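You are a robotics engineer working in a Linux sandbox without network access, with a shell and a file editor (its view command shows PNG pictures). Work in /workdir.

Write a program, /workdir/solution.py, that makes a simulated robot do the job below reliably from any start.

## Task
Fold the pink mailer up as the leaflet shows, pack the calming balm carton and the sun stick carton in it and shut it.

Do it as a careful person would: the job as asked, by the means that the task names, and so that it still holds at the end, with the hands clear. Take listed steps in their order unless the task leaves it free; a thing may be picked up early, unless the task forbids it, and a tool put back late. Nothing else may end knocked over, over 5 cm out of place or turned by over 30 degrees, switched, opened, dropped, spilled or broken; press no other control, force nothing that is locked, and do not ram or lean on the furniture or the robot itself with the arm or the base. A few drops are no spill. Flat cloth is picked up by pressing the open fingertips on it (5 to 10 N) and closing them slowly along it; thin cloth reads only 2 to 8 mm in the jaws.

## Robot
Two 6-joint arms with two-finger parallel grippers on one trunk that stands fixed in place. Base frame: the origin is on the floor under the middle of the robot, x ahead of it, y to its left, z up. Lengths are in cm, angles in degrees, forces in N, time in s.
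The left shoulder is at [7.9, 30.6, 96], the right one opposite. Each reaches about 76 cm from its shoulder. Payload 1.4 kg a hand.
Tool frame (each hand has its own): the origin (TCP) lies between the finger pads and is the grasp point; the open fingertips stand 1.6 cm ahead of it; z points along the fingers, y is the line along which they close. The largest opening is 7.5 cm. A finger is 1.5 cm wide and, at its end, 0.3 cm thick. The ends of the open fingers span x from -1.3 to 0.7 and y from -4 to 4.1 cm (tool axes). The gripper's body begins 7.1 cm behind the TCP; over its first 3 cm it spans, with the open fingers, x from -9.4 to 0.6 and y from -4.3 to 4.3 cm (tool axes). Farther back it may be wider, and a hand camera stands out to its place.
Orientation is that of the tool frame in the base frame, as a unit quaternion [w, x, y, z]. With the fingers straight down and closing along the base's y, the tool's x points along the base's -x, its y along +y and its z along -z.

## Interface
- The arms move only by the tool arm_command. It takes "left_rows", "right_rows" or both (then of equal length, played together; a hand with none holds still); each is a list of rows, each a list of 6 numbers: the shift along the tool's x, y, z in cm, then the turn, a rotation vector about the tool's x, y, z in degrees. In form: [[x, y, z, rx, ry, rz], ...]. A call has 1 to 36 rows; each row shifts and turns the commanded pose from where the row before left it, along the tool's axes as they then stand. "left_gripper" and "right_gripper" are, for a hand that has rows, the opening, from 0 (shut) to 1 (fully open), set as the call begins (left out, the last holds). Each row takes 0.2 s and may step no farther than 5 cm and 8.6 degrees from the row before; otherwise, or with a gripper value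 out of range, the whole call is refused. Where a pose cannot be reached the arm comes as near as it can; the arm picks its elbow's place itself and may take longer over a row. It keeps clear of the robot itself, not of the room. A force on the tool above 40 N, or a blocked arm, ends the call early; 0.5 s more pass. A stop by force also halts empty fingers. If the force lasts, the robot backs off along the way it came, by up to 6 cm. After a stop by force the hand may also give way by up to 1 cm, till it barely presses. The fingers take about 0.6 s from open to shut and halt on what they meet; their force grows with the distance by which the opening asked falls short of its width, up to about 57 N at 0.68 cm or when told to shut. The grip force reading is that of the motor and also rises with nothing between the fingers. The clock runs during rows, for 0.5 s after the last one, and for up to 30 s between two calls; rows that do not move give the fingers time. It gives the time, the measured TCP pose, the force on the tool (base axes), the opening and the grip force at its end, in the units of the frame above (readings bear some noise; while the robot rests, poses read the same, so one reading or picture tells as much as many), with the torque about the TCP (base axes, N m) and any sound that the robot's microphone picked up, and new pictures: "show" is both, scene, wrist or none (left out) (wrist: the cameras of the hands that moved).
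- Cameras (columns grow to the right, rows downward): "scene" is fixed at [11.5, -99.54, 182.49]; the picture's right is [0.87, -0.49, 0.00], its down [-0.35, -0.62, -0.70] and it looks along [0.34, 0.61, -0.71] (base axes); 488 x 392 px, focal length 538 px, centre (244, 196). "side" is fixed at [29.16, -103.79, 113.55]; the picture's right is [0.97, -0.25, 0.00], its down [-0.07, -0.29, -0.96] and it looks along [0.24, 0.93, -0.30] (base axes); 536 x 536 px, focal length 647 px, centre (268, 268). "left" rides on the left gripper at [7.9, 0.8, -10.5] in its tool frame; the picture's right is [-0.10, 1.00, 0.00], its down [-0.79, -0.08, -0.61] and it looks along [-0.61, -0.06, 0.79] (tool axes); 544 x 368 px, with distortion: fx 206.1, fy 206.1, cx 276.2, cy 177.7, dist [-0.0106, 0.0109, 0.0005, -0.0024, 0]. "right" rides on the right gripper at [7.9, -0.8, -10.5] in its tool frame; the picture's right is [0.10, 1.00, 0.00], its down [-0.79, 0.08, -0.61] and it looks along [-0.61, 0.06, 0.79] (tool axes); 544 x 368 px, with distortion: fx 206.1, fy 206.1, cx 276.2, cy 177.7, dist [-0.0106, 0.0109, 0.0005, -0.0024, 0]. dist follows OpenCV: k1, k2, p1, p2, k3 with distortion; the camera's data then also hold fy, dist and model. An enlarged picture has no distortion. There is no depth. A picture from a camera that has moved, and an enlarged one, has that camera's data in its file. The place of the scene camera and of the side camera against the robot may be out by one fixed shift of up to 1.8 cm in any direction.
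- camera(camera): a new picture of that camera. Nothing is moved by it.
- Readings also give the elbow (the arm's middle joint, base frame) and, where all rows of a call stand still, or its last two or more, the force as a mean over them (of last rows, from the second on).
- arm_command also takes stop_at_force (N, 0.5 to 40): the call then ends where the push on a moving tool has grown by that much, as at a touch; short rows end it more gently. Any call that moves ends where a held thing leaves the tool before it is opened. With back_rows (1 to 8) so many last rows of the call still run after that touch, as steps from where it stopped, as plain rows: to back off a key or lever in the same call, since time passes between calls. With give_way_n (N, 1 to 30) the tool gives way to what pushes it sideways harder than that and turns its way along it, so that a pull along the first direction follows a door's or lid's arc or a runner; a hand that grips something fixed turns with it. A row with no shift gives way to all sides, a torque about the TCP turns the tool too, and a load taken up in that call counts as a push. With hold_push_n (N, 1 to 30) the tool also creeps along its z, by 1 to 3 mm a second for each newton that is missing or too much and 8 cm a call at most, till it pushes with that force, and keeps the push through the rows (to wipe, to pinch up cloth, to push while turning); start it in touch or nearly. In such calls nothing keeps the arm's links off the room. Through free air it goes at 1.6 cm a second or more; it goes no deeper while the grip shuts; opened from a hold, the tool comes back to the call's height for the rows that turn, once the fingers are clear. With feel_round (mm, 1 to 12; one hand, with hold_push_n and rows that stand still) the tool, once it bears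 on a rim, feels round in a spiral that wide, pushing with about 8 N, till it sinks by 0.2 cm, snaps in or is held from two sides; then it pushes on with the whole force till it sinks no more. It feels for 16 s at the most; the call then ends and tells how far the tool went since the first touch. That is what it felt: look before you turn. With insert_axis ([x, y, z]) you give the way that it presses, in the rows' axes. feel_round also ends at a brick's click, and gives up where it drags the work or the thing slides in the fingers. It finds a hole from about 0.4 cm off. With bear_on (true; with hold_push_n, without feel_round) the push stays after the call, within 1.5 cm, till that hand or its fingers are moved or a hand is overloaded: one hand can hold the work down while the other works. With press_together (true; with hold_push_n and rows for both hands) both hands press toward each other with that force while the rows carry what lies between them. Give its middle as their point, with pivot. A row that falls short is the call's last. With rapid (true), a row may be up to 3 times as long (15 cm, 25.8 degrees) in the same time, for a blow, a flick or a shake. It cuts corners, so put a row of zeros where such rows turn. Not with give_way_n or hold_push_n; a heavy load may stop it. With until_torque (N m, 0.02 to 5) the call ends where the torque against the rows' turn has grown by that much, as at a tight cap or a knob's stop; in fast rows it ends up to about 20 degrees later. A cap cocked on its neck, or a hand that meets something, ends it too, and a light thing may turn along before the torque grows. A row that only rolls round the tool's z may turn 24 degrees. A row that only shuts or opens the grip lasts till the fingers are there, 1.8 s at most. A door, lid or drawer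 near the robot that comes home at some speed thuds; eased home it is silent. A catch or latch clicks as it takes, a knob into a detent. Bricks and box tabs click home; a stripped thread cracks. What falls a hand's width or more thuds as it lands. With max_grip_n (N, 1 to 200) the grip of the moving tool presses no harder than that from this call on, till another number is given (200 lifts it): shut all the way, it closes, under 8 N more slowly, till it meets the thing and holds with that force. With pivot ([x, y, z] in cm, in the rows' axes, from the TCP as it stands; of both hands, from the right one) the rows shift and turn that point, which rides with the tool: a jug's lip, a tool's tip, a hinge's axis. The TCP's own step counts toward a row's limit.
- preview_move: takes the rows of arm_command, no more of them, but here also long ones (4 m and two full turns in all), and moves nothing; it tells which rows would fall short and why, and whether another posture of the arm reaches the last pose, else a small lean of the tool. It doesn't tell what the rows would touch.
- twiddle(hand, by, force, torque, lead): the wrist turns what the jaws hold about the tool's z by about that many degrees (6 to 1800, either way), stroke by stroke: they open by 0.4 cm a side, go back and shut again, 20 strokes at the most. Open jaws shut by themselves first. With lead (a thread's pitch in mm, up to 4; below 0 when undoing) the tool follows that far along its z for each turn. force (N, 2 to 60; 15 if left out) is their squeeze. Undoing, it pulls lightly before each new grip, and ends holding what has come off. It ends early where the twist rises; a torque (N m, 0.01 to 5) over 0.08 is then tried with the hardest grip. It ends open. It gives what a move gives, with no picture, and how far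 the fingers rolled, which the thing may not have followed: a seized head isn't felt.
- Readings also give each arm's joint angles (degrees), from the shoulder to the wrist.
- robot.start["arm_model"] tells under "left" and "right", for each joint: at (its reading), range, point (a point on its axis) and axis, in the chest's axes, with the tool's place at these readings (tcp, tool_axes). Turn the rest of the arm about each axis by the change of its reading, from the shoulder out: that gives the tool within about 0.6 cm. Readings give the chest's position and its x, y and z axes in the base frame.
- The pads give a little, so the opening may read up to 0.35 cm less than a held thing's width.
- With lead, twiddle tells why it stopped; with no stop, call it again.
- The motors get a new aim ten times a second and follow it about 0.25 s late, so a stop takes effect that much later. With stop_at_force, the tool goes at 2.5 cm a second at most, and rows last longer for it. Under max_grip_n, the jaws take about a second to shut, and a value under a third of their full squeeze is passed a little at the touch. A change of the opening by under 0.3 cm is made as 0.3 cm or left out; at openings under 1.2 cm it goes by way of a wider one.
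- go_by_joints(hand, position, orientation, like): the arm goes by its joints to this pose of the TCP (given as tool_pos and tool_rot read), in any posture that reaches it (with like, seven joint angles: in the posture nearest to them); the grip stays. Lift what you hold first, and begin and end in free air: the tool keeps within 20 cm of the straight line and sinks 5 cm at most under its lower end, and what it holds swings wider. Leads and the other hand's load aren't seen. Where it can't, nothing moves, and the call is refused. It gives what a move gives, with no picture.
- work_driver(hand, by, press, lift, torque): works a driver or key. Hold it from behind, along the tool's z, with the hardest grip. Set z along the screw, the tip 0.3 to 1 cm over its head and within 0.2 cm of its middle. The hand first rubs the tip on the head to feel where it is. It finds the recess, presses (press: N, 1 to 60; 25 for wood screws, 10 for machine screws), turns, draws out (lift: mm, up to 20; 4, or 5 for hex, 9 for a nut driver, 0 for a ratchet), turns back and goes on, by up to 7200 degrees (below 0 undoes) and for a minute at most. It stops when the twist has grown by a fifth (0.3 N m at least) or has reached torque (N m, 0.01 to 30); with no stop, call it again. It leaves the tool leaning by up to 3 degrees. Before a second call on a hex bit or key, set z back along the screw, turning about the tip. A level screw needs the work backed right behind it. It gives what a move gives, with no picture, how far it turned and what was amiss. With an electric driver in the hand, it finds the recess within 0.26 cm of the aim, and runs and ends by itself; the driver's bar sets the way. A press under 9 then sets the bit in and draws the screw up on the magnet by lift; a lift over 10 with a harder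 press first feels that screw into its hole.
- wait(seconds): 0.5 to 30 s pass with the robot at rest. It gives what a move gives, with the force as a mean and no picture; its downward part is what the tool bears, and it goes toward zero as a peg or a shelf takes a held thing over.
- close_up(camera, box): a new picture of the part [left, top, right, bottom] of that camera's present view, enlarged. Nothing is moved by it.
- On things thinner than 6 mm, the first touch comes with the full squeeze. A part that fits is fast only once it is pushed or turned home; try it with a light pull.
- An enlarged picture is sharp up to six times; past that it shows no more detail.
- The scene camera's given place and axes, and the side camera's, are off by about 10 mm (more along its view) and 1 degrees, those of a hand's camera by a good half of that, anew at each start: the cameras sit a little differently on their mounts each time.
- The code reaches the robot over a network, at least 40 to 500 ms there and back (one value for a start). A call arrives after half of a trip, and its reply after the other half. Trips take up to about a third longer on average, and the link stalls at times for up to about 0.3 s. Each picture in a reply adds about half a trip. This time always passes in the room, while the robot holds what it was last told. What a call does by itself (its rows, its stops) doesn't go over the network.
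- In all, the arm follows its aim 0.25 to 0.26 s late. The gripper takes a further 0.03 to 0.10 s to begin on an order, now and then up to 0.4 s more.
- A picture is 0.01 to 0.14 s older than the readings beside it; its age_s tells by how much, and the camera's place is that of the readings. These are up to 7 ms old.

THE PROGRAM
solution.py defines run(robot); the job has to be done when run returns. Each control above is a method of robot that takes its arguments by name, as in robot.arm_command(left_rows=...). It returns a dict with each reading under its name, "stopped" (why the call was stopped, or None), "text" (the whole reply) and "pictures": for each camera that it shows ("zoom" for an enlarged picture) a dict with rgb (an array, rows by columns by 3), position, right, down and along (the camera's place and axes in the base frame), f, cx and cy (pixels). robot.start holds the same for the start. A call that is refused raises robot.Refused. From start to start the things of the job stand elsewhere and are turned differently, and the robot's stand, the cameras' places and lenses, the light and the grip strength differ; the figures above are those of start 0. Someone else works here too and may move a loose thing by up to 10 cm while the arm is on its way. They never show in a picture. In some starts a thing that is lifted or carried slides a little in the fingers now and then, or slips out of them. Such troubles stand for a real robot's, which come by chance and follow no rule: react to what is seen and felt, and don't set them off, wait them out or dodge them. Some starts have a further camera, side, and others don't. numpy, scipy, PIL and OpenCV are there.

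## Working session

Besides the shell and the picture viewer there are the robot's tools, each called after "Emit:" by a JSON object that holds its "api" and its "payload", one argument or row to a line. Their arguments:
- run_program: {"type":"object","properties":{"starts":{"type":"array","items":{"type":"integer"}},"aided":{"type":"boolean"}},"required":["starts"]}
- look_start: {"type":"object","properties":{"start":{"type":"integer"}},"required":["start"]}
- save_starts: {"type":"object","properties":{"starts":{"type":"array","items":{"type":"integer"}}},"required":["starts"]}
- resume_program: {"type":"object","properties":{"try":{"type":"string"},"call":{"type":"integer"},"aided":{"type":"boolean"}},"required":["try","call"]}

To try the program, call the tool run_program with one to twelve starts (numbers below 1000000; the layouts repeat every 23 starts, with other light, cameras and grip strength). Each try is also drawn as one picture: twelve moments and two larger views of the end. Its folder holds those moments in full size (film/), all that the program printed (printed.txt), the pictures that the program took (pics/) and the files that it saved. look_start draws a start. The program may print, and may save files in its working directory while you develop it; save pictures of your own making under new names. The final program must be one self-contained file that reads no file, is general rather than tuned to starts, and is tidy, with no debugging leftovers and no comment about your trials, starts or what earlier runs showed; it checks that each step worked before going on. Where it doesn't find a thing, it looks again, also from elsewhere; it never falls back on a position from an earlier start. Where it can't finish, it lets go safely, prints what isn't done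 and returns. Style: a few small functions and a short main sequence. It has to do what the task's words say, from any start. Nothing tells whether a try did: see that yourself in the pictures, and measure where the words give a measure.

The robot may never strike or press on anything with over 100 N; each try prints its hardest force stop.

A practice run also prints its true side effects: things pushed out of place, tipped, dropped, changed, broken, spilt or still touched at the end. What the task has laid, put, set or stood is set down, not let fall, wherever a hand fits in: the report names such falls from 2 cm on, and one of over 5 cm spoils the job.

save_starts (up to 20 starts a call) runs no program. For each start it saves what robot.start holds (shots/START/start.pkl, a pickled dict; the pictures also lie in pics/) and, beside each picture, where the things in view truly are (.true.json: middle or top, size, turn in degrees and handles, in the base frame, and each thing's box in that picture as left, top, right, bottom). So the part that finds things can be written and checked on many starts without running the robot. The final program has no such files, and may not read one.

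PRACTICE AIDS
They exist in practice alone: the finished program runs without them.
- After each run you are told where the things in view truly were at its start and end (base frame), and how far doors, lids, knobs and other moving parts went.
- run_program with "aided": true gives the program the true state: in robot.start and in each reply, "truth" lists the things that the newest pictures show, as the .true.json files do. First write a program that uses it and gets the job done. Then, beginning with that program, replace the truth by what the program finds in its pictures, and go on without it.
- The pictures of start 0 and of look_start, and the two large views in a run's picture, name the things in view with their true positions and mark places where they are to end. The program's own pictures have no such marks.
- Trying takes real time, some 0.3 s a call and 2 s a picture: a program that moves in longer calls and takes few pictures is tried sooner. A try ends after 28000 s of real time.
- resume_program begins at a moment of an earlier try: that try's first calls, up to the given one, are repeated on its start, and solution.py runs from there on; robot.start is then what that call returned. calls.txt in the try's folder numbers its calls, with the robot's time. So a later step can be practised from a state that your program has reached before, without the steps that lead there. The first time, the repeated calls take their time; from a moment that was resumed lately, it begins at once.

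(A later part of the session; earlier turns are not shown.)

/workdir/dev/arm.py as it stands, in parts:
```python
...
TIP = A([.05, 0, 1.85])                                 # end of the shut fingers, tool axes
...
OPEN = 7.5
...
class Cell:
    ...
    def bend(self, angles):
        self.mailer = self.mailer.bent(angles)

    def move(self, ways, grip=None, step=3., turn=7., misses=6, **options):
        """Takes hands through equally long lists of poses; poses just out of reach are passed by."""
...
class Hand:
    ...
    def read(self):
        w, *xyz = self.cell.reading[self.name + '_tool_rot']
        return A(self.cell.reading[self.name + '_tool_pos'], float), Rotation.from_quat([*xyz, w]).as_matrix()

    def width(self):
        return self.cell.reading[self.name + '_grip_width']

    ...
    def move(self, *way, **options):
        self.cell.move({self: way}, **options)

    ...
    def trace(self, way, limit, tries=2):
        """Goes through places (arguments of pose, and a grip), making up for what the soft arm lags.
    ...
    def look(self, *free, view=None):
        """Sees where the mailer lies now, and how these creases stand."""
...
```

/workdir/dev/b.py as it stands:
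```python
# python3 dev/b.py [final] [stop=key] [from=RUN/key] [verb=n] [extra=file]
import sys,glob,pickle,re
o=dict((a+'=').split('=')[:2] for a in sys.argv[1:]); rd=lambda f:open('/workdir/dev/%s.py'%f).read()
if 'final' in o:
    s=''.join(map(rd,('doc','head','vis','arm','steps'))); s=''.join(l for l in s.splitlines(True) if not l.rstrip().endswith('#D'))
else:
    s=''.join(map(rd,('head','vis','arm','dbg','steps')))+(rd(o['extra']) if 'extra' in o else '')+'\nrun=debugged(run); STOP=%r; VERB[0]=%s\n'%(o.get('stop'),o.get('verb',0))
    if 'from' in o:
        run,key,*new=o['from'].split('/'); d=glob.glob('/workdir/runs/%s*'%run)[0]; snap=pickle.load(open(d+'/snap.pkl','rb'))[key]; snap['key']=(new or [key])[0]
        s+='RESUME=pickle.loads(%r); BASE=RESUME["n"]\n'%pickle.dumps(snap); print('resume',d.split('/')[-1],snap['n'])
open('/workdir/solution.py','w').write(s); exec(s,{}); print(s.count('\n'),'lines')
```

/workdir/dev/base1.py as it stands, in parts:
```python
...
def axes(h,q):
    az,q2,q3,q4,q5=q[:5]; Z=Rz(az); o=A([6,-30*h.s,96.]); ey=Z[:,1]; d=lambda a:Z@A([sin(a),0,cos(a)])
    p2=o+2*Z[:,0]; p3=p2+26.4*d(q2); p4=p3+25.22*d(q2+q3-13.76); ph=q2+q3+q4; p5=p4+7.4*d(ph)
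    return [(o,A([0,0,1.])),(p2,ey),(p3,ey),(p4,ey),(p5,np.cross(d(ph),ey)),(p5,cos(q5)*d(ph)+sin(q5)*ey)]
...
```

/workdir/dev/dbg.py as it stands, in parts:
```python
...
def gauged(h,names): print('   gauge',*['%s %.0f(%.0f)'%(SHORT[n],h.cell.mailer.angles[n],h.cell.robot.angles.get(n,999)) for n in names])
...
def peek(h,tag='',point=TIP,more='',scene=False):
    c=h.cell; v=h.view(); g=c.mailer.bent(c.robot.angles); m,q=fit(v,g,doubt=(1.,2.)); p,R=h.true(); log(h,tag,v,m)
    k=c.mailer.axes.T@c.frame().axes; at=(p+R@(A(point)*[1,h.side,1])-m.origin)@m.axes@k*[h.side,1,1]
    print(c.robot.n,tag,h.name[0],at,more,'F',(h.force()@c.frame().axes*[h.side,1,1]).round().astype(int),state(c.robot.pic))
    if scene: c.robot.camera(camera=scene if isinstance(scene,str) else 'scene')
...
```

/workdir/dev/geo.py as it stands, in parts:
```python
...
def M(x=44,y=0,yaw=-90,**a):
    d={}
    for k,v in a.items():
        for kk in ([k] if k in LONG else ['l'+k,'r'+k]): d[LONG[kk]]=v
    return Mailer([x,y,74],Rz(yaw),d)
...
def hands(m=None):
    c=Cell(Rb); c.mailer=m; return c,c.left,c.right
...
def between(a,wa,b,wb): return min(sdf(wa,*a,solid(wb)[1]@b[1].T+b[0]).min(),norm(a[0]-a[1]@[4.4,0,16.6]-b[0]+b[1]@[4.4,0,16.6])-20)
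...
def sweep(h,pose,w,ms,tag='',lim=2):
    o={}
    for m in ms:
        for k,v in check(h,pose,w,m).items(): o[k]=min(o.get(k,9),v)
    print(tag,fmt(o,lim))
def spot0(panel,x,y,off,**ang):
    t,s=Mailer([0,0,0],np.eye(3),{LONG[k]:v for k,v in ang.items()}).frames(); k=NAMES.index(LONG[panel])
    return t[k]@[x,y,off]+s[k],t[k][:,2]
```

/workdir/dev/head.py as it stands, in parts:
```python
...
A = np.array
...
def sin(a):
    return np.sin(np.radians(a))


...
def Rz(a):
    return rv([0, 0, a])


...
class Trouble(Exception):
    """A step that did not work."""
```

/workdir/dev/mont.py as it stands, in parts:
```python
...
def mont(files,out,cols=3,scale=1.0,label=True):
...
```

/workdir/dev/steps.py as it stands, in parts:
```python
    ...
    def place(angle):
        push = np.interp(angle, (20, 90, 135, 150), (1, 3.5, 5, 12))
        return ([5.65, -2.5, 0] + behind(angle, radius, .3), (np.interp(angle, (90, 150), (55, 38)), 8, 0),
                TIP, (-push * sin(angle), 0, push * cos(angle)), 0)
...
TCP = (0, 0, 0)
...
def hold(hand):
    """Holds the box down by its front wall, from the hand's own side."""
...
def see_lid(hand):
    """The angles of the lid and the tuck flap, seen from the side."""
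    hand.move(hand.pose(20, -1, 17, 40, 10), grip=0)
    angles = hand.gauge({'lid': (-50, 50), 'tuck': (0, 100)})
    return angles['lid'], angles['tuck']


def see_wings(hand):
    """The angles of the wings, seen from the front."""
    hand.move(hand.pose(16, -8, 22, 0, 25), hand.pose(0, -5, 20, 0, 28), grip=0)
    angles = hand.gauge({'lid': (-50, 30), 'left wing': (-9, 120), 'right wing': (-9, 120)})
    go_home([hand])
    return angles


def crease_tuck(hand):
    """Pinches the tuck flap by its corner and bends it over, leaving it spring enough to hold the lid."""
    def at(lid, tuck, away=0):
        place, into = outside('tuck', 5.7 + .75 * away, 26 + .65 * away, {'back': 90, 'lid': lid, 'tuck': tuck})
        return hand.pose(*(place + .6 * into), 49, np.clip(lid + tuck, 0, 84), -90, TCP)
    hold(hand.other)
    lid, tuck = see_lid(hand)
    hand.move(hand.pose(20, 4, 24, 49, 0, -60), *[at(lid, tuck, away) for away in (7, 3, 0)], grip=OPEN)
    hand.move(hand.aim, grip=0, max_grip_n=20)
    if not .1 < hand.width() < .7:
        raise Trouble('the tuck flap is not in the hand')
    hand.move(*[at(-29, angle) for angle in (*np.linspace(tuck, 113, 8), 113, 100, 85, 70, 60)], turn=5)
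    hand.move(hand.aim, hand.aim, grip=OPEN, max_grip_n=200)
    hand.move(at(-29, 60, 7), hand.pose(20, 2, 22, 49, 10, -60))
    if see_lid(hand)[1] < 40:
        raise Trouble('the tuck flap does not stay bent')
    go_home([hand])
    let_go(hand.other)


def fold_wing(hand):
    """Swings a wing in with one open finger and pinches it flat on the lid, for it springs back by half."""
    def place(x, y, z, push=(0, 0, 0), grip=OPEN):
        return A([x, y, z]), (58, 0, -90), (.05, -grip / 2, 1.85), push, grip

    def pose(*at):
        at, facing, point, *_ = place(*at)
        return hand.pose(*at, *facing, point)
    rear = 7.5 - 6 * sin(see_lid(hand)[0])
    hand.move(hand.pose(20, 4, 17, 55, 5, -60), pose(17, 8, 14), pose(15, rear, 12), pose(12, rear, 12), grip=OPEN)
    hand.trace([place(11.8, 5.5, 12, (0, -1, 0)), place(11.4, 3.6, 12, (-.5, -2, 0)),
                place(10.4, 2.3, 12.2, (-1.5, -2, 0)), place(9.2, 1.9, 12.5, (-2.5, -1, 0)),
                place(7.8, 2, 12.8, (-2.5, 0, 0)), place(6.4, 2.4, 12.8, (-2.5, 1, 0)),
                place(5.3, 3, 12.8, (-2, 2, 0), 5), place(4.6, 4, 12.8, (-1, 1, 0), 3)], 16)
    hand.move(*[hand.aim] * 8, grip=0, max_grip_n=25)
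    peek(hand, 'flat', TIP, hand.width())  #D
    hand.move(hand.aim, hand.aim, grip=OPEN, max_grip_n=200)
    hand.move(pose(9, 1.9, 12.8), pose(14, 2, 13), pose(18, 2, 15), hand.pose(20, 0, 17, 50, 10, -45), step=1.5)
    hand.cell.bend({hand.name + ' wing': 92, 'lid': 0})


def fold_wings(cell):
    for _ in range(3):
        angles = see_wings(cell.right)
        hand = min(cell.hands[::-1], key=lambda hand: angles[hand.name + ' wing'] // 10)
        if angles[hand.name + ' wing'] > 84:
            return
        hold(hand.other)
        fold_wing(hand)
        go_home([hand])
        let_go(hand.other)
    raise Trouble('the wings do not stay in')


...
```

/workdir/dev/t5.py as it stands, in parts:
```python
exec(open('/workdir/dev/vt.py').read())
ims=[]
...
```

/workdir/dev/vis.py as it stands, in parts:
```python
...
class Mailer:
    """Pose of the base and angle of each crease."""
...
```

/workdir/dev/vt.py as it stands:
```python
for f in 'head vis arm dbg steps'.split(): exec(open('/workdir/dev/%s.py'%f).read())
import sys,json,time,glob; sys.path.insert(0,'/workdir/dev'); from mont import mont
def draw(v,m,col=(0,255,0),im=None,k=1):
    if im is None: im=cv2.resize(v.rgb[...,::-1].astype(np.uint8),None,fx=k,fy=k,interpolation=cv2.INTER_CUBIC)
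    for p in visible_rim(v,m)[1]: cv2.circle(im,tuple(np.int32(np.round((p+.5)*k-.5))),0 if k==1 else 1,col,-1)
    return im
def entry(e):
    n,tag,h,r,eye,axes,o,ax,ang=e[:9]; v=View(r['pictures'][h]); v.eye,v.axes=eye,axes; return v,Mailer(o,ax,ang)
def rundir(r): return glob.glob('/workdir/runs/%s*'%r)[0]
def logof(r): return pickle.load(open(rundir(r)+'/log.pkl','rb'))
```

View /workdir/m0.png

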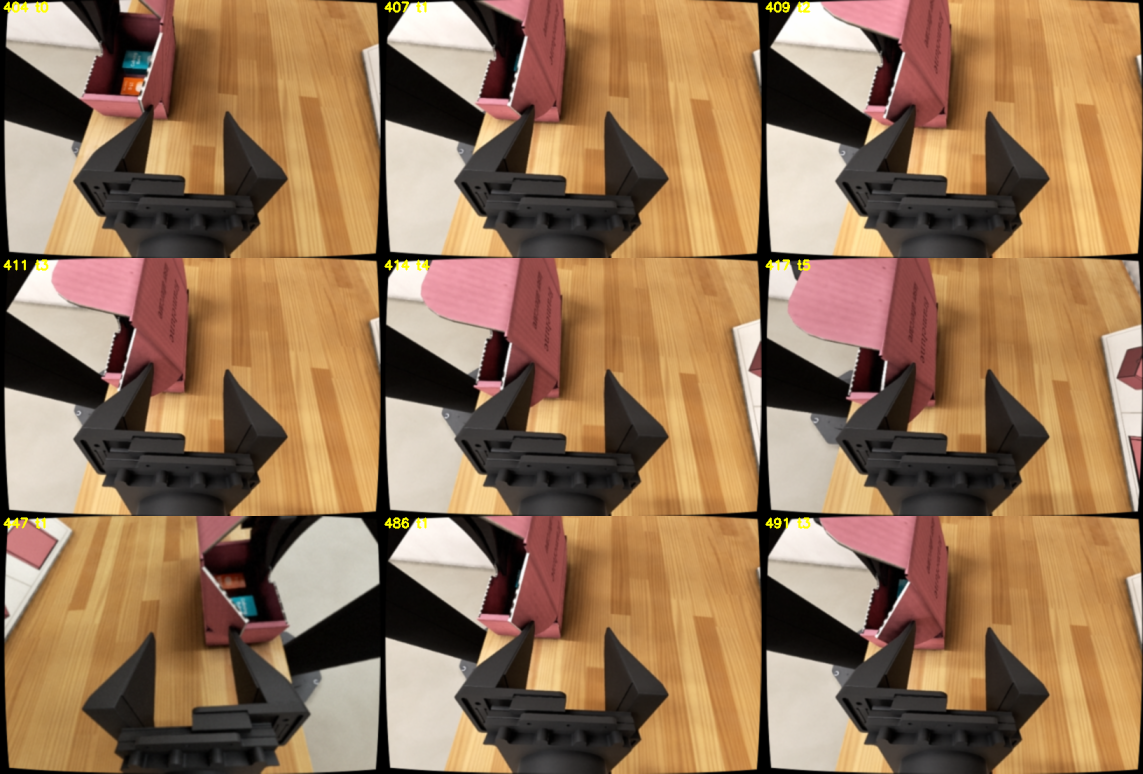

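```bash
cd /workdir
cat > dev/g12.py <<'E'
exec(open('/workdir/dev/geo.py').read())
box=dict(F=90,B=90,FE=90,BE=90,O=90,W=90,I=90); Z=(0,0,0)
for X,Y,yaw in ((41,0,-90),(42,0,-87),(40,0,-93)):
  c,L,R=hands(M(X,Y,yaw)); print(X,yaw); hp=L.pose(3,-5.65,4.3,47,0,90,point=Z); m0=c.mailer
  for G_,r in ((0,10),(0,3.4),(35,3.4),(35,10),(60,3.4),(75,3.4),(85,3.4)):
    fr=Mailer(m0.origin+m0.axes@[7.72,5.65,0],m0.axes@Rz(-G_)); P=R.pose(r,0,13.1+.5*(r-3.4),55,0,-90,Z,frame=fr)
    sweep(R,P,.3 if r<5 else 7.5,[M(X,Y,yaw,**box,L=0,T=55,rG=G_)],(G_,r,'h%.1f'%between(P,.3,hp,.3)),2.5)
  for Lk,T in ((0,55),(20,50),(22,45)):
        m=M(X,Y,yaw,**box,L=Lk,T=T); p,_=spot0('T',5.7,26,0,B=90,L=Lk,T=T)
        P=R.pose(*p,49,T+Lk,-90,point=Z); sweep(R,P,.3,[m],('tuck',Lk,T,'h%.0f'%between(P,.3,hp,.3)),2); sweep(L,hp,.3,[m],'  holder',1)
E
python3 dev/g12.py
```

```text
41 -90
(0, 10, 'h5.0') 
(0, 3.4, 'h5.0') rG:-0.0 L:1.5
(35, 3.4, 'h5.0') q6:-8.5 rG:-0.0 L:1.5
(35, 10, 'h5.0') q6:-6.2
(60, 3.4, 'h5.0') q6:-15.2 rG:-0.0 L:1.5
(75, 3.4, 'h5.0') q6:-12.0 rG:-0.0 L:1.5
(85, 3.4, 'h3.0') q6:-9.2 rG:-0.0 L:1.5
('tuck', 0, 55, 'h5') T:-0.0 L:1.3 rG:1.9
  holder F:-0.0
('tuck', 20, 50, 'h5') T:-0.0 L:1.3 rG:1.9
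  holder F:-0.0 T:-0.0
('tuck', 22, 45, 'h5') T:-0.0 L:1.3 rG:1.9
  holder T:-0.3 F:-0.0
42 -87
(0, 10, 'h5.0') 
(0, 3.4, 'h5.0') rG:-0.0 L:1.5
(35, 3.4, 'h5.0') q6:-7.5 rG:-0.0 L:1.5
(35, 10, 'h5.0') q6:-5.1
(60, 3.4, 'h5.0') q6:-14.3 rG:-0.0 L:1.5
(75, 3.4, 'h5.0') q6:-13.0 rG:-0.0 L:1.5
(85, 3.4, 'h3.0') q6:-10.4 rG:-0.0 L:1.5
('tuck', 0, 55, 'h5') T:-0.0 L:1.3 rG:1.9
  holder F:-0.0
('tuck', 20, 50, 'h5') T:-0.0 L:1.3 rG:1.9
  holder F:-0.0 T:-0.0
('tuck', 22, 45, 'h5') T:-0.0 L:1.3 rG:1.9
  holder T:-0.3 F:-0.0
40 -93
(0, 10, 'h5.0') 
(0, 3.4, 'h5.0') rG:-0.0 L:1.5
(35, 3.4, 'h5.0') q6:-9.4 rG:-0.0 L:1.5
(35, 10, 'h5.0') q6:-7.3
(60, 3.4, 'h5.0') q6:-14.9 rG:-0.0 L:1.5
(75, 3.4, 'h5.0') q6:-11.0 rG:-0.0 L:1.5
(85, 3.4, 'h3.0') q6:-8.0 rG:-0.0 L:1.5
('tuck', 0, 55, 'h5') T:-0.0 L:1.3 rG:1.9
  holder F:-0.0
('tuck', 20, 50, 'h5') T:-0.0 L:1.3 rG:1.9
  holder F:-0.0 T:-0.0
('tuck', 22, 45, 'h5') T:-0.0 L:1.3 rG:1.9
  holder T:-0.3 F:-0.0
```

```bash
cd /workdir && cat > dev/g12.py <<'E'
exec(open('/workdir/dev/geo.py').read())
box=dict(F=90,B=90,FE=90,BE=90,O=90,W=90,I=90); Z=(0,0,0)
for X,Y,yaw in ((41,0,-90),(42,0,-87),(40,0,-93)):
 for lean in (48,58):
  c,L,R=hands(M(X,Y,yaw)); print(X,yaw,lean); hp=L.pose(3,-5.65,4.3,47,0,90,point=Z); m0=c.mailer
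  for G_,r,w in ((0,10,7.5),(0,3.6,7.5),(35,3.6,.3),(45,3.6,3),(45,10,3),(75,3.6,.3),(85,3.6,.3)):
    fr=Mailer(m0.origin+m0.axes@[7.72,5.65,0],m0.axes@Rz(-G_)); P=R.pose(r,0,13.4+.5*(r-3.4),lean,0,90,Z,frame=fr)
    sweep(R,P,w,[M(X,Y,yaw,**box,L=0,T=55,rG=G_)],(G_,r,'h%.1f'%between(P,.3,hp,.3)),2.5)
E
python3 dev/g12.py
```

```text
41 -90 48
(0, 10, 'h5.0') 
(0, 3.6, 'h5.0') 
(35, 3.6, 'h5.0') rG:-0.0 T:1.7 L:1.9
(45, 3.6, 'h5.0') T:0.5 rG:1.1 L:2.3
(45, 10, 'h5.0') 
(75, 3.6, 'h5.0') T:-0.3 rG:-0.0 L:1.9
(85, 3.6, 'h2.9') T:-0.9 rG:-0.0 L:1.9
41 -90 58
(0, 10, 'h5.0') 
(0, 3.6, 'h5.0') 
(35, 3.6, 'h5.0') rG:-0.0 L:1.7
(45, 3.6, 'h5.0') rG:1.1 T:1.6 L:2.2
(45, 10, 'h5.0') 
(75, 3.6, 'h5.0') rG:-0.0 T:0.2 L:1.7
(85, 3.6, 'h2.7') T:-0.3 rG:-0.0 L:1.7
42 -87 48
(0, 10, 'h5.0') 
(0, 3.6, 'h5.0') 
(35, 3.6, 'h5.0') rG:-0.0 T:1.7 L:1.9
(45, 3.6, 'h5.0') T:0.5 rG:1.1 L:2.3
(45, 10, 'h5.0') 
(75, 3.6, 'h5.0') T:-0.3 rG:-0.0 L:1.9
(85, 3.6, 'h2.9') T:-0.9 rG:-0.0 L:1.9
42 -87 58
(0, 10, 'h5.0') 
(0, 3.6, 'h5.0') 
(35, 3.6, 'h5.0') rG:-0.0 L:1.7
(45, 3.6, 'h5.0') rG:1.1 T:1.6 L:2.2
(45, 10, 'h5.0') 
(75, 3.6, 'h5.0') rG:-0.0 T:0.2 L:1.7
(85, 3.6, 'h2.7') T:-0.3 rG:-0.0 L:1.7
40 -93 48
(0, 10, 'h5.0') 
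(0, 3.6, 'h5.0') 
(35, 3.6, 'h5.0') rG:-0.0 T:1.7 L:1.9
(45, 3.6, 'h5.0') T:0.5 rG:1.1 L:2.3
(45, 10, 'h5.0') 
(75, 3.6, 'h5.0') T:-0.3 rG:-0.0 L:1.9
(85, 3.6, 'h2.9') T:-0.9 rG:-0.0 L:1.9
40 -93 58
(0, 10, 'h5.0') 
(0, 3.6, 'h5.0') 
(35, 3.6, 'h5.0') rG:-0.0 L:1.7
(45, 3.6, 'h5.0') rG:1.1 T:1.6 L:2.2
(45, 10, 'h5.0') 
(75, 3.6, 'h5.0') rG:-0.0 T:0.2 L:1.7
(85, 3.6, 'h2.7') T:-0.3 rG:-0.0 L:1.7
```

```bash
cd /workdir && python3 - <<'E'
s=open('dev/steps.py').read()
s=s.replace("""    hand.move(*[at(-29, angle) for angle in (*np.linspace(tuck, 113, 8), 113, 100, 85, 70, 60)], turn=5)
    hand.move(hand.aim, hand.aim, grip=OPEN, max_grip_n=200)
    hand.move(at(-29, 60, 7), hand.pose(20, 2, 22, 49, 10, -60))
""","""    hand.move(*[at(-29, angle) for angle in (*np.linspace(tuck, 113, 8), 113, 100, 85, 70)],
              at(-15, 60), at(0, 55), at(18, 52), at(18, 52), at(0, 55), turn=5)
    hand.move(hand.aim, hand.aim, grip=OPEN, max_grip_n=200)
    hand.move(at(0, 55, 7), hand.pose(20, 0, 22, 49, 10, -60))
""")
s=s.replace('''def fold_wing(hand):''','''def start_wing(hand):
    """Pinches a wing and turns it about its crease, which leaves the lid where it is."""
    lid, wing = see_lid(hand)[0], hand.cell.mailer.angles[hand.name + ' wing']

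    def at(angle, away=0, lid=0):
        mailer = hand.cell.mailer
        crease = mailer.origin + mailer.axes @ [7.72 * hand.side, 5.65 - 7 * sin(lid), 0]
        return hand.pose(3.5 + away, 0, 13.3 + away / 2, 58, 0, 90, TCP,
                         frame=Mailer(crease, mailer.axes @ Rz(-angle * hand.side)))
    hand.move(at(wing, 8, lid), at(wing, 4, lid), at(wing, 0, lid), at(wing), grip=OPEN)
    hand.move(hand.aim, grip=0, max_grip_n=20)
    peek(hand, 'pinched', TCP, hand.width())  #D
    if not .1 < hand.width() < .7:
        raise Trouble('the wing is not in the hand')
    hand.move(*[at(angle) for angle in (*np.linspace(wing, 78, 6), 78, 65, 52)], turn=5)
    hand.move(hand.aim, hand.aim, grip=4, max_grip_n=200)
    hand.move(at(52, 4), at(45, 8))
    hand.cell.bend({hand.name + ' wing': 45})


def fold_wing(hand):''')
s=s.replace("""        return A([x, y, z]), (58, 0, -90), (.05, -grip / 2, 1.85), push, grip
""","""        return A([x, y + behind_upright, z]), (58, 0, -90), (.05, -grip / 2, 1.85), push, grip
""")
s=s.replace("""    rear = 7.5 - 6 * sin(see_lid(hand)[0])
    hand.move(hand.pose(20, 4, 17, 55, 5, -60), pose(17, 8, 14), pose(15, rear, 12), pose(12, rear, 12), grip=OPEN)
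    hand.trace([place(11.8, 5.5, 12, (0, -1, 0)), place(11.4, 3.6, 12, (-.5, -2, 0)),
""","""    behind_upright = -5 * sin(see_lid(hand)[0])
    hand.move(hand.pose(20, 4, 17, 55, 5, -60), pose(16, 6, 13.5), pose(12.5, 5.5, 12), grip=OPEN)
    hand.trace([place(11.4, 3.6, 12, (-.5, -1, 0)),
""")
s=s.replace("""    for _ in range(3):
        angles = see_wings(cell.right)
        hand = min(cell.hands[::-1], key=lambda hand: angles[hand.name + ' wing'] // 10)
        if angles[hand.name + ' wing'] > 84:
            return
        hold(hand.other)
        fold_wing(hand)
""","""    for _ in range(5):
        angles = see_wings(cell.right)
        hand = min(cell.hands, key=lambda hand: angles[hand.name + ' wing'])
        if angles[hand.name + ' wing'] > 84:
            return
        hold(hand.other)
        if angles[hand.name + ' wing'] < 35:
            start_wing(hand)
        fold_wing(hand)
""")
open('dev/steps.py','w').write(s)
E
python3 dev/b.py from=059/finish.1/crease_tuck.1 verb=2 extra=x2
```

```text
resume 059_start20 369
1225 lines
```

Emit:
{"api": "resume_program", "payload": {
  "try": "059_start20",
  "call": 369,
  "aided": true
}}

```text
start 20: the program ran to its end; ended at 1090 s after 245 calls; force stops 0; side effects: none; picture: runs/063_start20/film.png
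truly, at the start (base frame, cm): pink mailer middle [55.3, 11.8, 74.1], turned 146.0 degrees; calming balm carton middle [54.3, 35.5, 74.9], turned -167.0 degrees; pink mailer inside top [55.1, 11.4, 74.3], turned 146.0 degrees; sun stick carton middle [67.6, -30.8, 74.9], turned -123.0 degrees; pink mailer right inner wall middle [39.5, 22.2, 74.1], turned to 0.0 degrees (shut 90.0, open 0.0); pink mailer right wall top middle [42.4, 20.3, 74.1], turned to 0.0 degrees (shut 90.0, open 0.0); pink mailer tuck flap middle [41.1, -9.7, 74.1], turned to -0.0 degrees (shut 90.0, open 0.0)
truly, at the end (base frame, cm): pink mailer middle [40.3, 0.0, 74.1], turned -92.0 degrees; calming balm carton middle [41.3, 2.2, 75.2], turned 88.0 degrees; pink mailer inside top [40.7, 0.0, 74.3], turned -92.0 degrees; sun stick carton middle [41.2, -4.1, 75.2], turned -92.0 degrees; pink mailer right lid wing middle [44.1, -9.7, 86.0], turned to 38.0 degrees (shut 90.0, open 0.0); pink mailer left lid wing middle [43.8, 7.5, 86.0], turned to 91.3 degrees (shut 90.0, open 0.0); pink mailer left wall top middle [40.6, 8.5, 80.4], turned to 91.6 degrees (shut 90.0, open 0.0); pink mailer right wall top middle [40.0, -8.5, 80.5], turned to 87.7 degrees (shut 90.0, open 0.0); pink mailer left outer wall middle [40.6, 8.8, 77.3], turned to 89.6 degrees (shut 90.0, open 0.0); pink mailer right outer wall middle [40.0, -8.8, 77.3], turned to 89.6 degrees (shut 90.0, open 0.0); pink mailer left inner wall middle [40.6, 8.1, 77.3], turned to 87.8 degrees (shut 90.0, open 0.0); pink mailer tuck flap middle [43.6, -0.1, 93.1], turned to 53.7 degrees (shut 90.0, open 0.0); pink mailer front wall middle [34.7, 0.2, 77.3], turned to 90.7 degrees (shut 90.0, open 0.0); pink mailer lid middle [45.9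, -0.2, 85.9], turned to -0.4 degrees (shut 90.0, open 0.0); pink mailer back wall middle [45.9, -0.2, 77.3], turned to 90.6 degrees (shut 90.0, open 0.0)
truly, parts that move: pink mailer right inner wall turns from 90 (shut) to 0 (open) degrees: 0 at the start, 0 to 91.6 on the way, 91.6 at the end; pink mailer right wall top turns from 90 (shut) to 0 (open) degrees: 0 at the start, 0 to 88.2 on the way, 87.7 at the end; pink mailer tuck flap turns from 90 (shut) to 0 (open) degrees: -0 at the start, -0 to 57.7 on the way, 53.7 at the end; pink mailer right lid wing turns from 90 (shut) to 0 (open) degrees: 0 at the start, 0 to 64.2 on the way, 38 at the end; pink mailer right outer wall turns from 90 (shut) to 0 (open) degrees: 89.6 at the start, 89.6 to 89.6 on the way, 89.6 at the end; pink mailer left wall top turns from 90 (shut) to 0 (open) degrees: 91.9 at the start, 91.6 to 91.9 on the way, 91.6 at the end; pink mailer left outer wall turns from 90 (shut) to 0 (open) degrees: 89.6 at the start, 89.6 to 89.6 on the way, 89.6 at the end; pink mailer left lid wing turns from 90 (shut) to 0 (open) degrees: -1.3 at the start, -1.3 to 172 on the way, 91.3 at the end
 8.4  3.7 12.6] want [ 6.4  2.6 12.8] lead [-2.4 -2.3 -0.5] F [11  3  3] # M41.3,0.1 y-85 t0 rG=57
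516 t5 r [ 5.8  4.7 12.3] want [ 5.3  3.2 12.8] lead [-1.6 -3.  -0.6] F [6 7 2] # B=91 lG=99 rG=37
518 t6 r [ 4.9  4.9 12.2] want [ 4.6  4.2 12.8] lead [-1.6 -3.1 -0.6] F [5 5 1] # L=13
520 flat r [ 4.7  5.  12. ] 0.0 F [3 2 0] 
528 see_wings r q0.75 d1.3,2  # M40.3,-0.9 y-91 t0 L=-0 lG=97
   gauge L 1(-0) lG 94(97) rG 38(37)
531 hold l q0.70 d1.4,1  
536 held l [ 3.3 -5.6  4.9]  F [ 2 -2 11] # M40.8,0.1 y-87 t0 
538 see_lid r q0.82 d1.3,2  
   gauge L 1(-0) T 54(54)
542 t0 r [11.8  3.9 11.5] want [11.4  3.5 12. ] lead [-0.1  0.4  0.5] F [-1 -1  0] 
544 t1 r [10.6  2.4 11.8] want [10.4  2.2 12.2] lead [-0.1  0.6  0.6] F [ 0 -2 -1] # L=4 rG=52
546 t2 r [ 9.4  2.6 12.4] want [ 9.2  1.8 12.5] lead [-0.1  0.4  0.4] F [ 2  4 -1] # L=10 rG=60
549 t3 r [ 8.6  3.4 12.6] want [ 7.8  1.9 12.8] lead [-0.9 -0.9  0. ] F [6 5 0] # L=13 rG=64
552 t4 r [ 8.4  4.1 12.3] want [ 6.4  2.3 12.8] lead [-2.4 -2.5  0.1] F [13  5  1] # M41.0,0.4 y-86 t0 rG=52
555 t5 r [ 5.8  4.8 12.1] want [ 5.3  2.9 12.8] lead [-1.7 -3.1  0.1] F [6 9 0] # M40.8,0.5 y-87 t0 L=12 rG=37
558 t6 r [ 5.   5.  12.2] want [ 4.6  3.9 12.8] lead [-1.7 -3.1  0. ] F [6 6 0] 
560 flat r [ 4.5  5.  12.5] 0.0 F [3 3 1] 
568 see_wings r q0.82 d1.4,2  # M39.9,-0.5 y-91 t0 L=-1 lG=94
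   gauge L 0(-1) lG 91(94) rG 35(37)
571 hold l q0.62 d1.5,0  
576 held l [ 3.  -5.6  4.8]  F [ 2 -3 12] # M40.7,0.3 y-88 t0 
578 see_lid r q0.85 d1.3,2  
   gauge L -0(-1) T 54(54)
581 pinched r [11.   3.7 12.4] 0.24 F [ 0 -1 -1] # rG=34
586 see_lid r q0.90 d0.1,0  # B=89 rG=38
   gauge L -3(-1) T 55(54)
590 t0 r [11.9  4.1 11.4] want [11.4  3.9 12. ] lead [-0.2  0.4  0.7] F [ 0  0 -2] 
592 t1 r [10.4  2.7 12. ] want [10.4  2.6 12.2] lead [-0.1  0.6  0.5] F [ 0 -3  0] # L=4 rG=52
594 t2 r [ 9.4  3.  12.2] want [ 9.2  2.2 12.5] lead [-0.2  0.3  0.4] F [2 3 0] # L=8 rG=60
597 t3 r [ 8.5  3.7 12.5] want [ 7.8  2.3 12.8] lead [-0.9 -0.9 -0. ] F [4 1 1] # M40.8,0.3 y-87 t0 L=14 rG=48
600 t4 r [ 7.9  3.8 12.3] want [ 6.4  2.7 12.8] lead [-2.4 -2.4 -0.5] F [12  5  3] # M41.1,0.8 y-86 t0 rG=56
603 t5 r [ 5.3  4.7 11.7] want [ 5.3  3.3 12.8] lead [-1.8 -3.   0.4] F [ 7  9 -2] # M40.9,0.8 y-87 t0 B=91 L=12 rG=38
606 t6 r [ 5.1  5.  11.8] want [ 4.6  4.3 12.8] lead [-1.9 -2.8  0.9] F [ 6  6 -3] 
608 flat r [ 4.3  5.  12.4] 0.0 F [ 2  1 -1] 
TROUBLE the wings do not stay in
('attempt', 1185) ('fold_wings', 1172) Trouble('the wings do not stay in')
```

```bash
cd /workdir && head -48 runs/063_start20/printed.txt | cut -c1-150; cat > dev/t6.py <<'E'
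exec(open('/workdir/dev/vt.py').read())
ims=[]
for e in logof(sys.argv[1]):
    if str(e[0]) in sys.argv[2:] and e[1]!='carton':
        v,m=entry(e); im=e[3]['pictures'][e[2]]['rgb'][...,::-1]; im=im[40:240,100:280] if e[2]=='right' else im[40:240,270:450][:,::-1]
        im=cv2.resize(np.ascontiguousarray(im),None,fx=1.8,fy=1.8,interpolation=cv2.INTER_CUBIC); cv2.putText(im,'%d %s %s'%e[:3],(4,16),0,.6,(0,255,255),2); ims.append(im)
mont(ims,'/workdir/m0.png',4,1)
E
python3 dev/t6.py 063 542 544 546 549 $(grep -E '^[0-9]+ t[0-3] l' runs/063_start20/printed.txt | cut -d' ' -f1 | head -4)
```

```text
== crease_tuck.1 369 t616
371 hold l q0.69 d1.3,3  
376 held l [ 3.5 -5.7  4.8]  F [ 0 -1  9] # M40.9,-0.2 y-87 t0 F=90 B=90
378 see_lid r q0.79 d1.1,2  
   gauge L -32(-31) T 21(19)
386 see_lid r q0.84 d0.4,0  # L=-2 T=55
   gauge L -2(-2) T 57(55)
== fold_wings.1 390 t672
392 see_wings r q0.87 d1.1,2  
   gauge L -2(-2) lG 4(-1) rG 3(0)
395 hold l q0.65 d1.4,1  
400 held l [ 2.9 -5.6  5. ]  F [ 4 -4 14] # M40.8,0.0 y-88 t0 
402 see_lid r q0.78 d1.0,1  
   gauge L -3(-2) T 60(55)
405 pinched r [12.1  5.5 12.4] 0.27 F [0 0 0] # rG=2
410 see_lid r q0.78 d0.2,0 rG~45 # rG=35
   gauge L -4(-1) T 58(55)
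414 t0 r [11.8  4.2 11.3] want [11.4  3.9 12. ] lead [-0.1  0.5  0.7] F [-1 -3  1] 
416 t1 r [10.6  2.8 11.9] want [10.4  2.6 12.2] lead [-0.1  0.6  0.6] F [ 0 -2  0] # L=1 rG=53
418 t2 r [ 9.4  2.9 12.2] want [ 9.2  2.2 12.5] lead [-0.2  0.3  0.5] F [1 1 0] # L=6 rG=62
421 t3 r [ 8.2  3.2 12.5] want [ 7.8  2.3 12.8] lead [-0.5 -0.4  0. ] F [3 4 0] # B=91 L=20 rG=36
424 t4 r [ 6.8  3.7 12.6] want [ 6.4  2.7 12.8] lead [-0.7 -1.3 -0.5] F [3 3 1] # M40.9,0.1 y-87 t0 
426 t5 r [ 5.5  4.2 12. ] want [ 5.3  3.3 12.8] lead [-0.8 -1.5 -0.5] F [2 2 1] # T=53
428 t6 r [ 4.7  4.5 11.7] want [ 4.6  4.3 12.8] lead [-0.7 -1.3 -0.3] F [3 3 1] 
430 flat r [ 4.4  5.5 11.6] 0.0 F [0 0 0] # L=9
438 see_wings r q0.70 d1.2,2  # M40.4,-0.5 y-91 t0 L=0
   gauge L -2(0) lG 7(-1) rG 43(35)
441 hold r q0.63 d0.8,2  
446 held r [ 3.5 -5.6  4.3]  F [ 2 -2 10] # M41.2,-0.3 y-89 t0 L=-3 T=55
448 see_lid l q0.69 d0.5,1  
   gauge L -4(-3) T 61(55)
451 pinched l [11.5  5.4 14.1] 0.24 F [-1  1  0] # L=-0 lG=7
456 see_lid l q0.76 d0.7,2 lG~45 # M41.1,-0.1 y-88 t0 lG=36
   gauge L -3(0) T 60(55)
459 t0 l [11.2  3.6 11.8] want [11.4  3.9 12. ] lead [ 0.1  0.1 -0. ] F [-1  0 -1] # L=2 lG=38
461 t1 l [10.   2.2 11.7] want [10.4  2.6 12.2] lead [ 0.1  0.3 -0. ] F [ 3  3 -1] # L=7 lG=59
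463 t2 l [ 8.9  2.2 12.3] want [ 9.2  2.2 12.5] lead [ 0.   0.1 -0.2] F [ 2 -2  0] # L=12 lG=72
465 t3 l [ 7.5  2.2 12.4] want [ 7.8  2.3 12.8] lead [ 0.  -0.  -0.2] F [ 1  0 -1] # M41.2,-0.2 y-89 t0 L=-1 lG=102
467 t4 l [ 6.   2.4 12.6] want [ 6.4  2.7 12.8] lead [ 0.1 -0.  -0.3] F [2 2 0] # lG=122
469 t5 l [ 5.1  3.3 12.6] want [ 5.3  3.3 12.8] lead [ 0.1 -0.2 -0.5] F [2 1 0] # B=89 L=-10 lG=132
471 t6 l [ 4.6  4.  12.4] want [ 4.6  4.3 12.8] lead [-0.1 -0.3 -0.4] F [1 1 0] # L=-7 lG=144
473 flat l [ 4.6  5.6 12.2] 0.7 F [3 0 0] # L=-0 lG=172
481 see_wings r q0.75 d1.3,2  # lG=97
   gauge L -1(-1) lG 94(97) rG 34(35)
484 hold l q0.64 d1.5,1  
489 held l [ 3.6 -5.6  5.4]  F [ 4 -3 12] # M40.9,-0.4 y-87 t0 
491 see_lid r q0.85 d1.7,2  
   gauge L -0(-1) T 54(55)
```

View /workdir/m0.png

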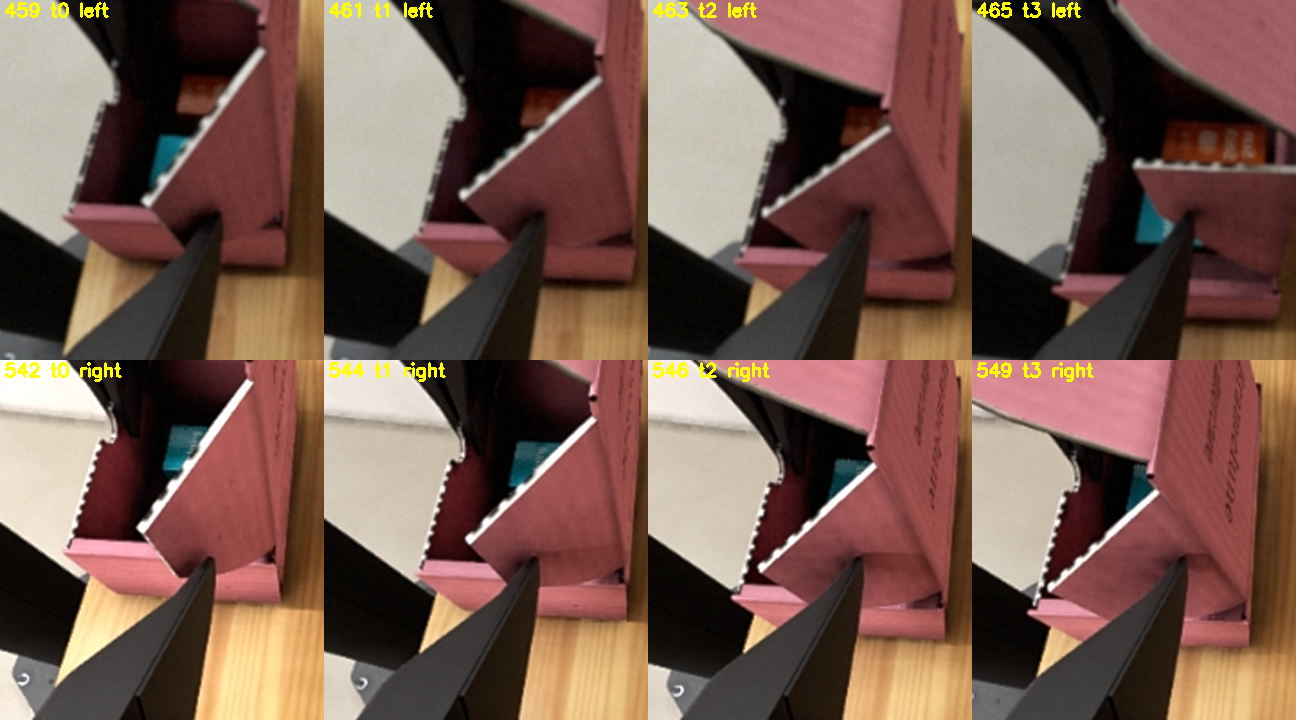

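```bash
cd /workdir && python3 - <<'E'
s=open('dev/steps.py').read()
a=s.index("def fold_wing(hand):"); b=s.index("def fold_wings(cell):")
s=s[:a]+'''def fold_wing(hand):
    """Swings a wing in with one open finger and pinches it flat on the lid, for it springs back by half."""
    def place(x, y, z, push=(0, 0, 0), grip=OPEN):
        y -= 6 * sin(hand.cell.mailer.angles['lid'])
        return A([x, y, z]), (58, 0, -90), (.05, -grip / 2, 1.85), push, grip

    def pose(*at):
        at, facing, point, *_ = place(*at)
        return hand.pose(*at, *facing, point)
    see_lid(hand)
    hand.move(hand.pose(20, 4, 17, 55, 5, -60), pose(17, 5, 13.5), pose(13.5, 4.8, 12), grip=OPEN)
    hand.look('lid', hand.name + ' wing')
    gauged(hand, ('lid', hand.name + ' wing'))  #D
    hand.trace([place(11.4, 3.2, 11.9, (-.5, -1, 0)), place(10.4, 1.7, 11.9, (-1.5, -2, 0)),
                place(9.2, 1.2, 12.1, (-2.5, -1, 0)), place(7.8, 1.3, 12.5, (-2.5, 0, 0)),
                place(6.4, 2.1, 12.8, (-2.5, 1, 0)), place(5.3, 3, 12.8, (-2, 2, 0), 5),
                place(4.6, 4, 12.8, (-1, 1, 0), 3)], 16)
    hand.move(*[hand.aim] * 8, grip=0, max_grip_n=25)
    peek(hand, 'flat', TIP, hand.width())  #D
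    hand.move(hand.aim, hand.aim, grip=OPEN, max_grip_n=200)
    hand.move(pose(9, 1.9, 12.8), pose(14, 2, 13), pose(18, 2, 15), hand.pose(20, 0, 17, 50, 10, -45), step=1.5)
    hand.cell.bend({hand.name + ' wing': 95, 'lid': 0})


'''+s[b:]
s=s.replace("""(*np.linspace(wing, 78, 6), 78, 65, 52)""","""(*np.linspace(wing, 82, 6), 82, 65, 50)""")
s=s.replace("""    hand.move(at(52, 4), at(45, 8))
    hand.cell.bend({hand.name + ' wing': 45})""","""    hand.move(at(50, 4), at(45, 8))
    hand.cell.bend({hand.name + ' wing': 38})""")
s=s.replace("""hand.name + ' wing'] < 35:""","""hand.name + ' wing'] < 28:""")
open('dev/steps.py','w').write(s)
E
python3 dev/b.py from=063/fold_wings.1 verb=2
```

```text
resume 063_start20 390
1225 lines
```

Emit:
{"api": "resume_program", "payload": {
  "try": "063_start20",
  "call": 390,
  "aided": true
}}

```text
start 20: the program ran to its end; ended at 924 s after 132 calls; force stops 0; side effects: none; picture: runs/064_start20/film.png
truly, at the start (base frame, cm): pink mailer middle [55.3, 11.8, 74.1], turned 146.0 degrees; calming balm carton middle [54.3, 35.5, 74.9], turned -167.0 degrees; pink mailer inside top [55.1, 11.4, 74.3], turned 146.0 degrees; sun stick carton middle [67.6, -30.8, 74.9], turned -123.0 degrees; pink mailer right inner wall middle [39.5, 22.2, 74.1], turned to 0.0 degrees (shut 90.0, open 0.0); pink mailer right wall top middle [42.4, 20.3, 74.1], turned to 0.0 degrees (shut 90.0, open 0.0); pink mailer tuck flap middle [41.1, -9.7, 74.1], turned to -0.0 degrees (shut 90.0, open 0.0)
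truly, at the end (base frame, cm): pink mailer middle [41.2, -0.9, 74.1], turned -89.0 degrees; calming balm carton middle [42.1, 1.7, 75.2], turned 92.0 degrees; pink mailer inside top [41.6, -0.9, 74.3], turned -89.0 degrees; sun stick carton middle [42.3, -4.4, 75.2], turned -89.0 degrees; pink mailer right wall top middle [41.4, -9.4, 80.5], turned to 88.0 degrees (shut 90.0, open 0.0); pink mailer right lid wing middle [45.1, -8.2, 86.1], turned to 96.9 degrees (shut 90.0, open 0.0); pink mailer left wall top middle [41.0, 7.6, 80.4], turned to 91.8 degrees (shut 90.0, open 0.0); pink mailer left lid wing middle [44.8, 6.4, 86.1], turned to 101.3 degrees (shut 90.0, open 0.0); pink mailer right outer wall middle [41.4, -9.8, 77.3], turned to 89.6 degrees (shut 90.0, open 0.0); pink mailer left outer wall middle [41.0, 8.0, 77.3], turned to 89.6 degrees (shut 90.0, open 0.0); pink mailer left inner wall middle [41.0, 7.2, 77.3], turned to 87.5 degrees (shut 90.0, open 0.0); pink mailer tuck flap middle [45.9, -0.8, 93.6], turned to 42.3 degrees (shut 90.0, open 0.0); pink mailer front wall middle [35.6, -1.0, 77.3], turned to 90.5 degrees (shut 90.0, open 0.0); pink mailer lid middle [47.3, -0.8, 85.9], turned to -3.7 degrees (shut 90.0, open 0.0); pink mailer back wall middle [46.8, -0.8, 77.3], turned to 89.6 degrees (shut 90.0, open 0.0)
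truly, parts that move: pink mailer right inner wall turns from 90 (shut) to 0 (open) degrees: 0 at the start, 0 to 91.3 on the way, 91.3 at the end; pink mailer right wall top turns from 90 (shut) to 0 (open) degrees: 0 at the start, 0 to 88.2 on the way, 88 at the end; pink mailer tuck flap turns from 90 (shut) to 0 (open) degrees: -0 at the start, -0 to 57.7 on the way, 42.3 at the end; pink mailer right lid wing turns from 90 (shut) to 0 (open) degrees: 0 at the start, 0 to 172 on the way, 96.9 at the end; pink mailer right outer wall turns from 90 (shut) to 0 (open) degrees: 89.6 at the start, 89.6 to 89.6 on the way, 89.6 at the end; pink mailer left wall top turns from 90 (shut) to 0 (open) degrees: 91.9 at the start, 91.8 to 91.9 on the way, 91.8 at the end; pink mailer left outer wall turns from 90 (shut) to 0 (open) degrees: 89.6 at the start, 89.6 to 89.6 on the way, 89.6 at the end; pink mailer left lid wing turns from 90 (shut) to 0 (open) degrees: -1.3 at the start, -1.3 to 172 on the way, 101.3 at the end
.8] lead [-0.1  0.1  0.2] F [ 2  1 -1] # L=-9 rG=117
425 t5 r [ 5.3  3.6 12.4] want [ 5.3  3.2 12.8] lead [-0.2 -0.1  0.2] F [ 2  0 -1] # L=-12 rG=131
427 t6 r [ 4.8  4.3 12.3] want [ 4.6  4.2 12.8] lead [-0.4 -0.2  0.2] F [ 2  0 -1] # L=-10 rG=144
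429 flat r [ 4.6  5.6 12.4] 0.65 F [3 0 0] # L=-1 rG=172
437 see_wings r q0.84 d1.1,2  # L=-5 rG=97
   gauge L -8(-5) lG 4(-1) rG 96(97)
440 hold r q0.85 d0.9,3  
445 held r [ 3.1 -5.7  4.1]  F [ 4 -3 10] # M41.0,-0.7 y-88 t0 
447 see_lid l q0.75 d0.8,0  
   gauge L -5(-5) T 57(54)
450 pinched l [11.7  5.5 14. ] 0.24 F [0 2 0] # L=0 T=44 lG=4
455 see_lid l q0.91 d0.9,0  # T=42 lG=38
   gauge L -0(-0) T 41(42)
457 fold_wing l q0.87 d0.7,1  
   gauge L -0(-0) lG 37(38)
459 t0 l [11.3  2.6 11.9] want [11.4  3.3 11.9] lead [ 0.   0.2 -0.1] F [ 0 -2  0] # lG=47
461 t1 l [10.1  1.  11.9] want [10.4  1.8 11.9] lead [ 0.1  0.4 -0.1] F [2 1 0] # lG=68
463 t2 l [ 8.9  1.  12.2] want [ 9.2  1.3 12.1] lead [ 0.2  0.3 -0.2] F [2 1 1] # lG=81
465 t3 l [ 7.7  1.2 12.5] want [ 7.8  1.4 12.5] lead [ 0.1  0.2 -0.3] F [ 1  0 -2] # L=-1 lG=97
467 t4 l [ 6.2  1.9 13. ] want [ 6.4  2.2 12.8] lead [ 0.   0.1 -0.5] F [ 0 -1 -1] # L=-7 lG=114
470 t5 l [ 5.   2.9 12.7] want [ 5.3  3.1 12.8] lead [ 0.  -0.3 -0.6] F [1 0 0] # L=-11 lG=129
472 t6 l [ 4.8  3.6 12.7] want [ 4.6  4.1 12.8] lead [-0.1 -0.3 -0.5] F [1 1 0] # L=-5 lG=144
474 flat l [ 4.6  5.3 12.6] 0.68 F [2 0 0] # L=1 T=40 lG=172
482 see_wings r q0.85 d1.6,2  # L=-7 T=42 lG=82
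   gauge L -6(-7) lG 79(82) rG 97(97)
485 hold r q0.88 d0.9,3  
490 held r [ 3.2 -5.7  4. ]  F [ 5 -3 10] # M41.2,-0.9 y-89 t0 
492 see_lid l q0.84 d1.5,1  
   gauge L -7(-6) T 42(42)
494 fold_wing l q0.82 d0.6,1  
   gauge L -8(-6) lG 80(82)
496 t0 l [11.   3.3 12.1] want [11.4  4.  11.9] lead [ 0.1  0.2 -0.2] F [ 2  3 -1] 
499 t1 l [10.   1.9 12. ] want [10.4  2.5 11.9] lead [ 0.4  0.7 -0.3] F [ 0 -3  1] 
501 t2 l [ 8.9  1.7 12. ] want [ 9.2  2.  12.1] lead [ 0.4  0.6 -0.3] F [1 3 0] 
503 t3 l [ 7.7  1.9 12.6] want [ 7.8  2.1 12.5] lead [ 0.3  0.5 -0.3] F [ 1 -1 -1] # lG=97
506 t4 l [ 6.1  2.9 13.2] want [ 6.4  2.9 12.8] lead [ 0.2  0.  -0.8] F [ 0  2 -1] # lG=122
509 t5 l [ 5.2  3.6 12.7] want [ 5.3  3.8 12.8] lead [-0.  -0.4 -0.5] F [1 1 0] # lG=137
511 t6 l [ 4.6  4.1 12.7] want [ 4.6  4.8 12.8] lead [-0.1 -0.2 -0.3] F [ 1 -1  0] # L=-8 lG=147
513 flat l [ 4.4  5.5 12.6] 0.7 F [2 0 1] # L=0 lG=172
521 see_wings r q0.86 d1.7,3  # L=-4 lG=101
   gauge L -4(-4) lG 100(101) rG 97(97)
== finish.1 522 t924
```

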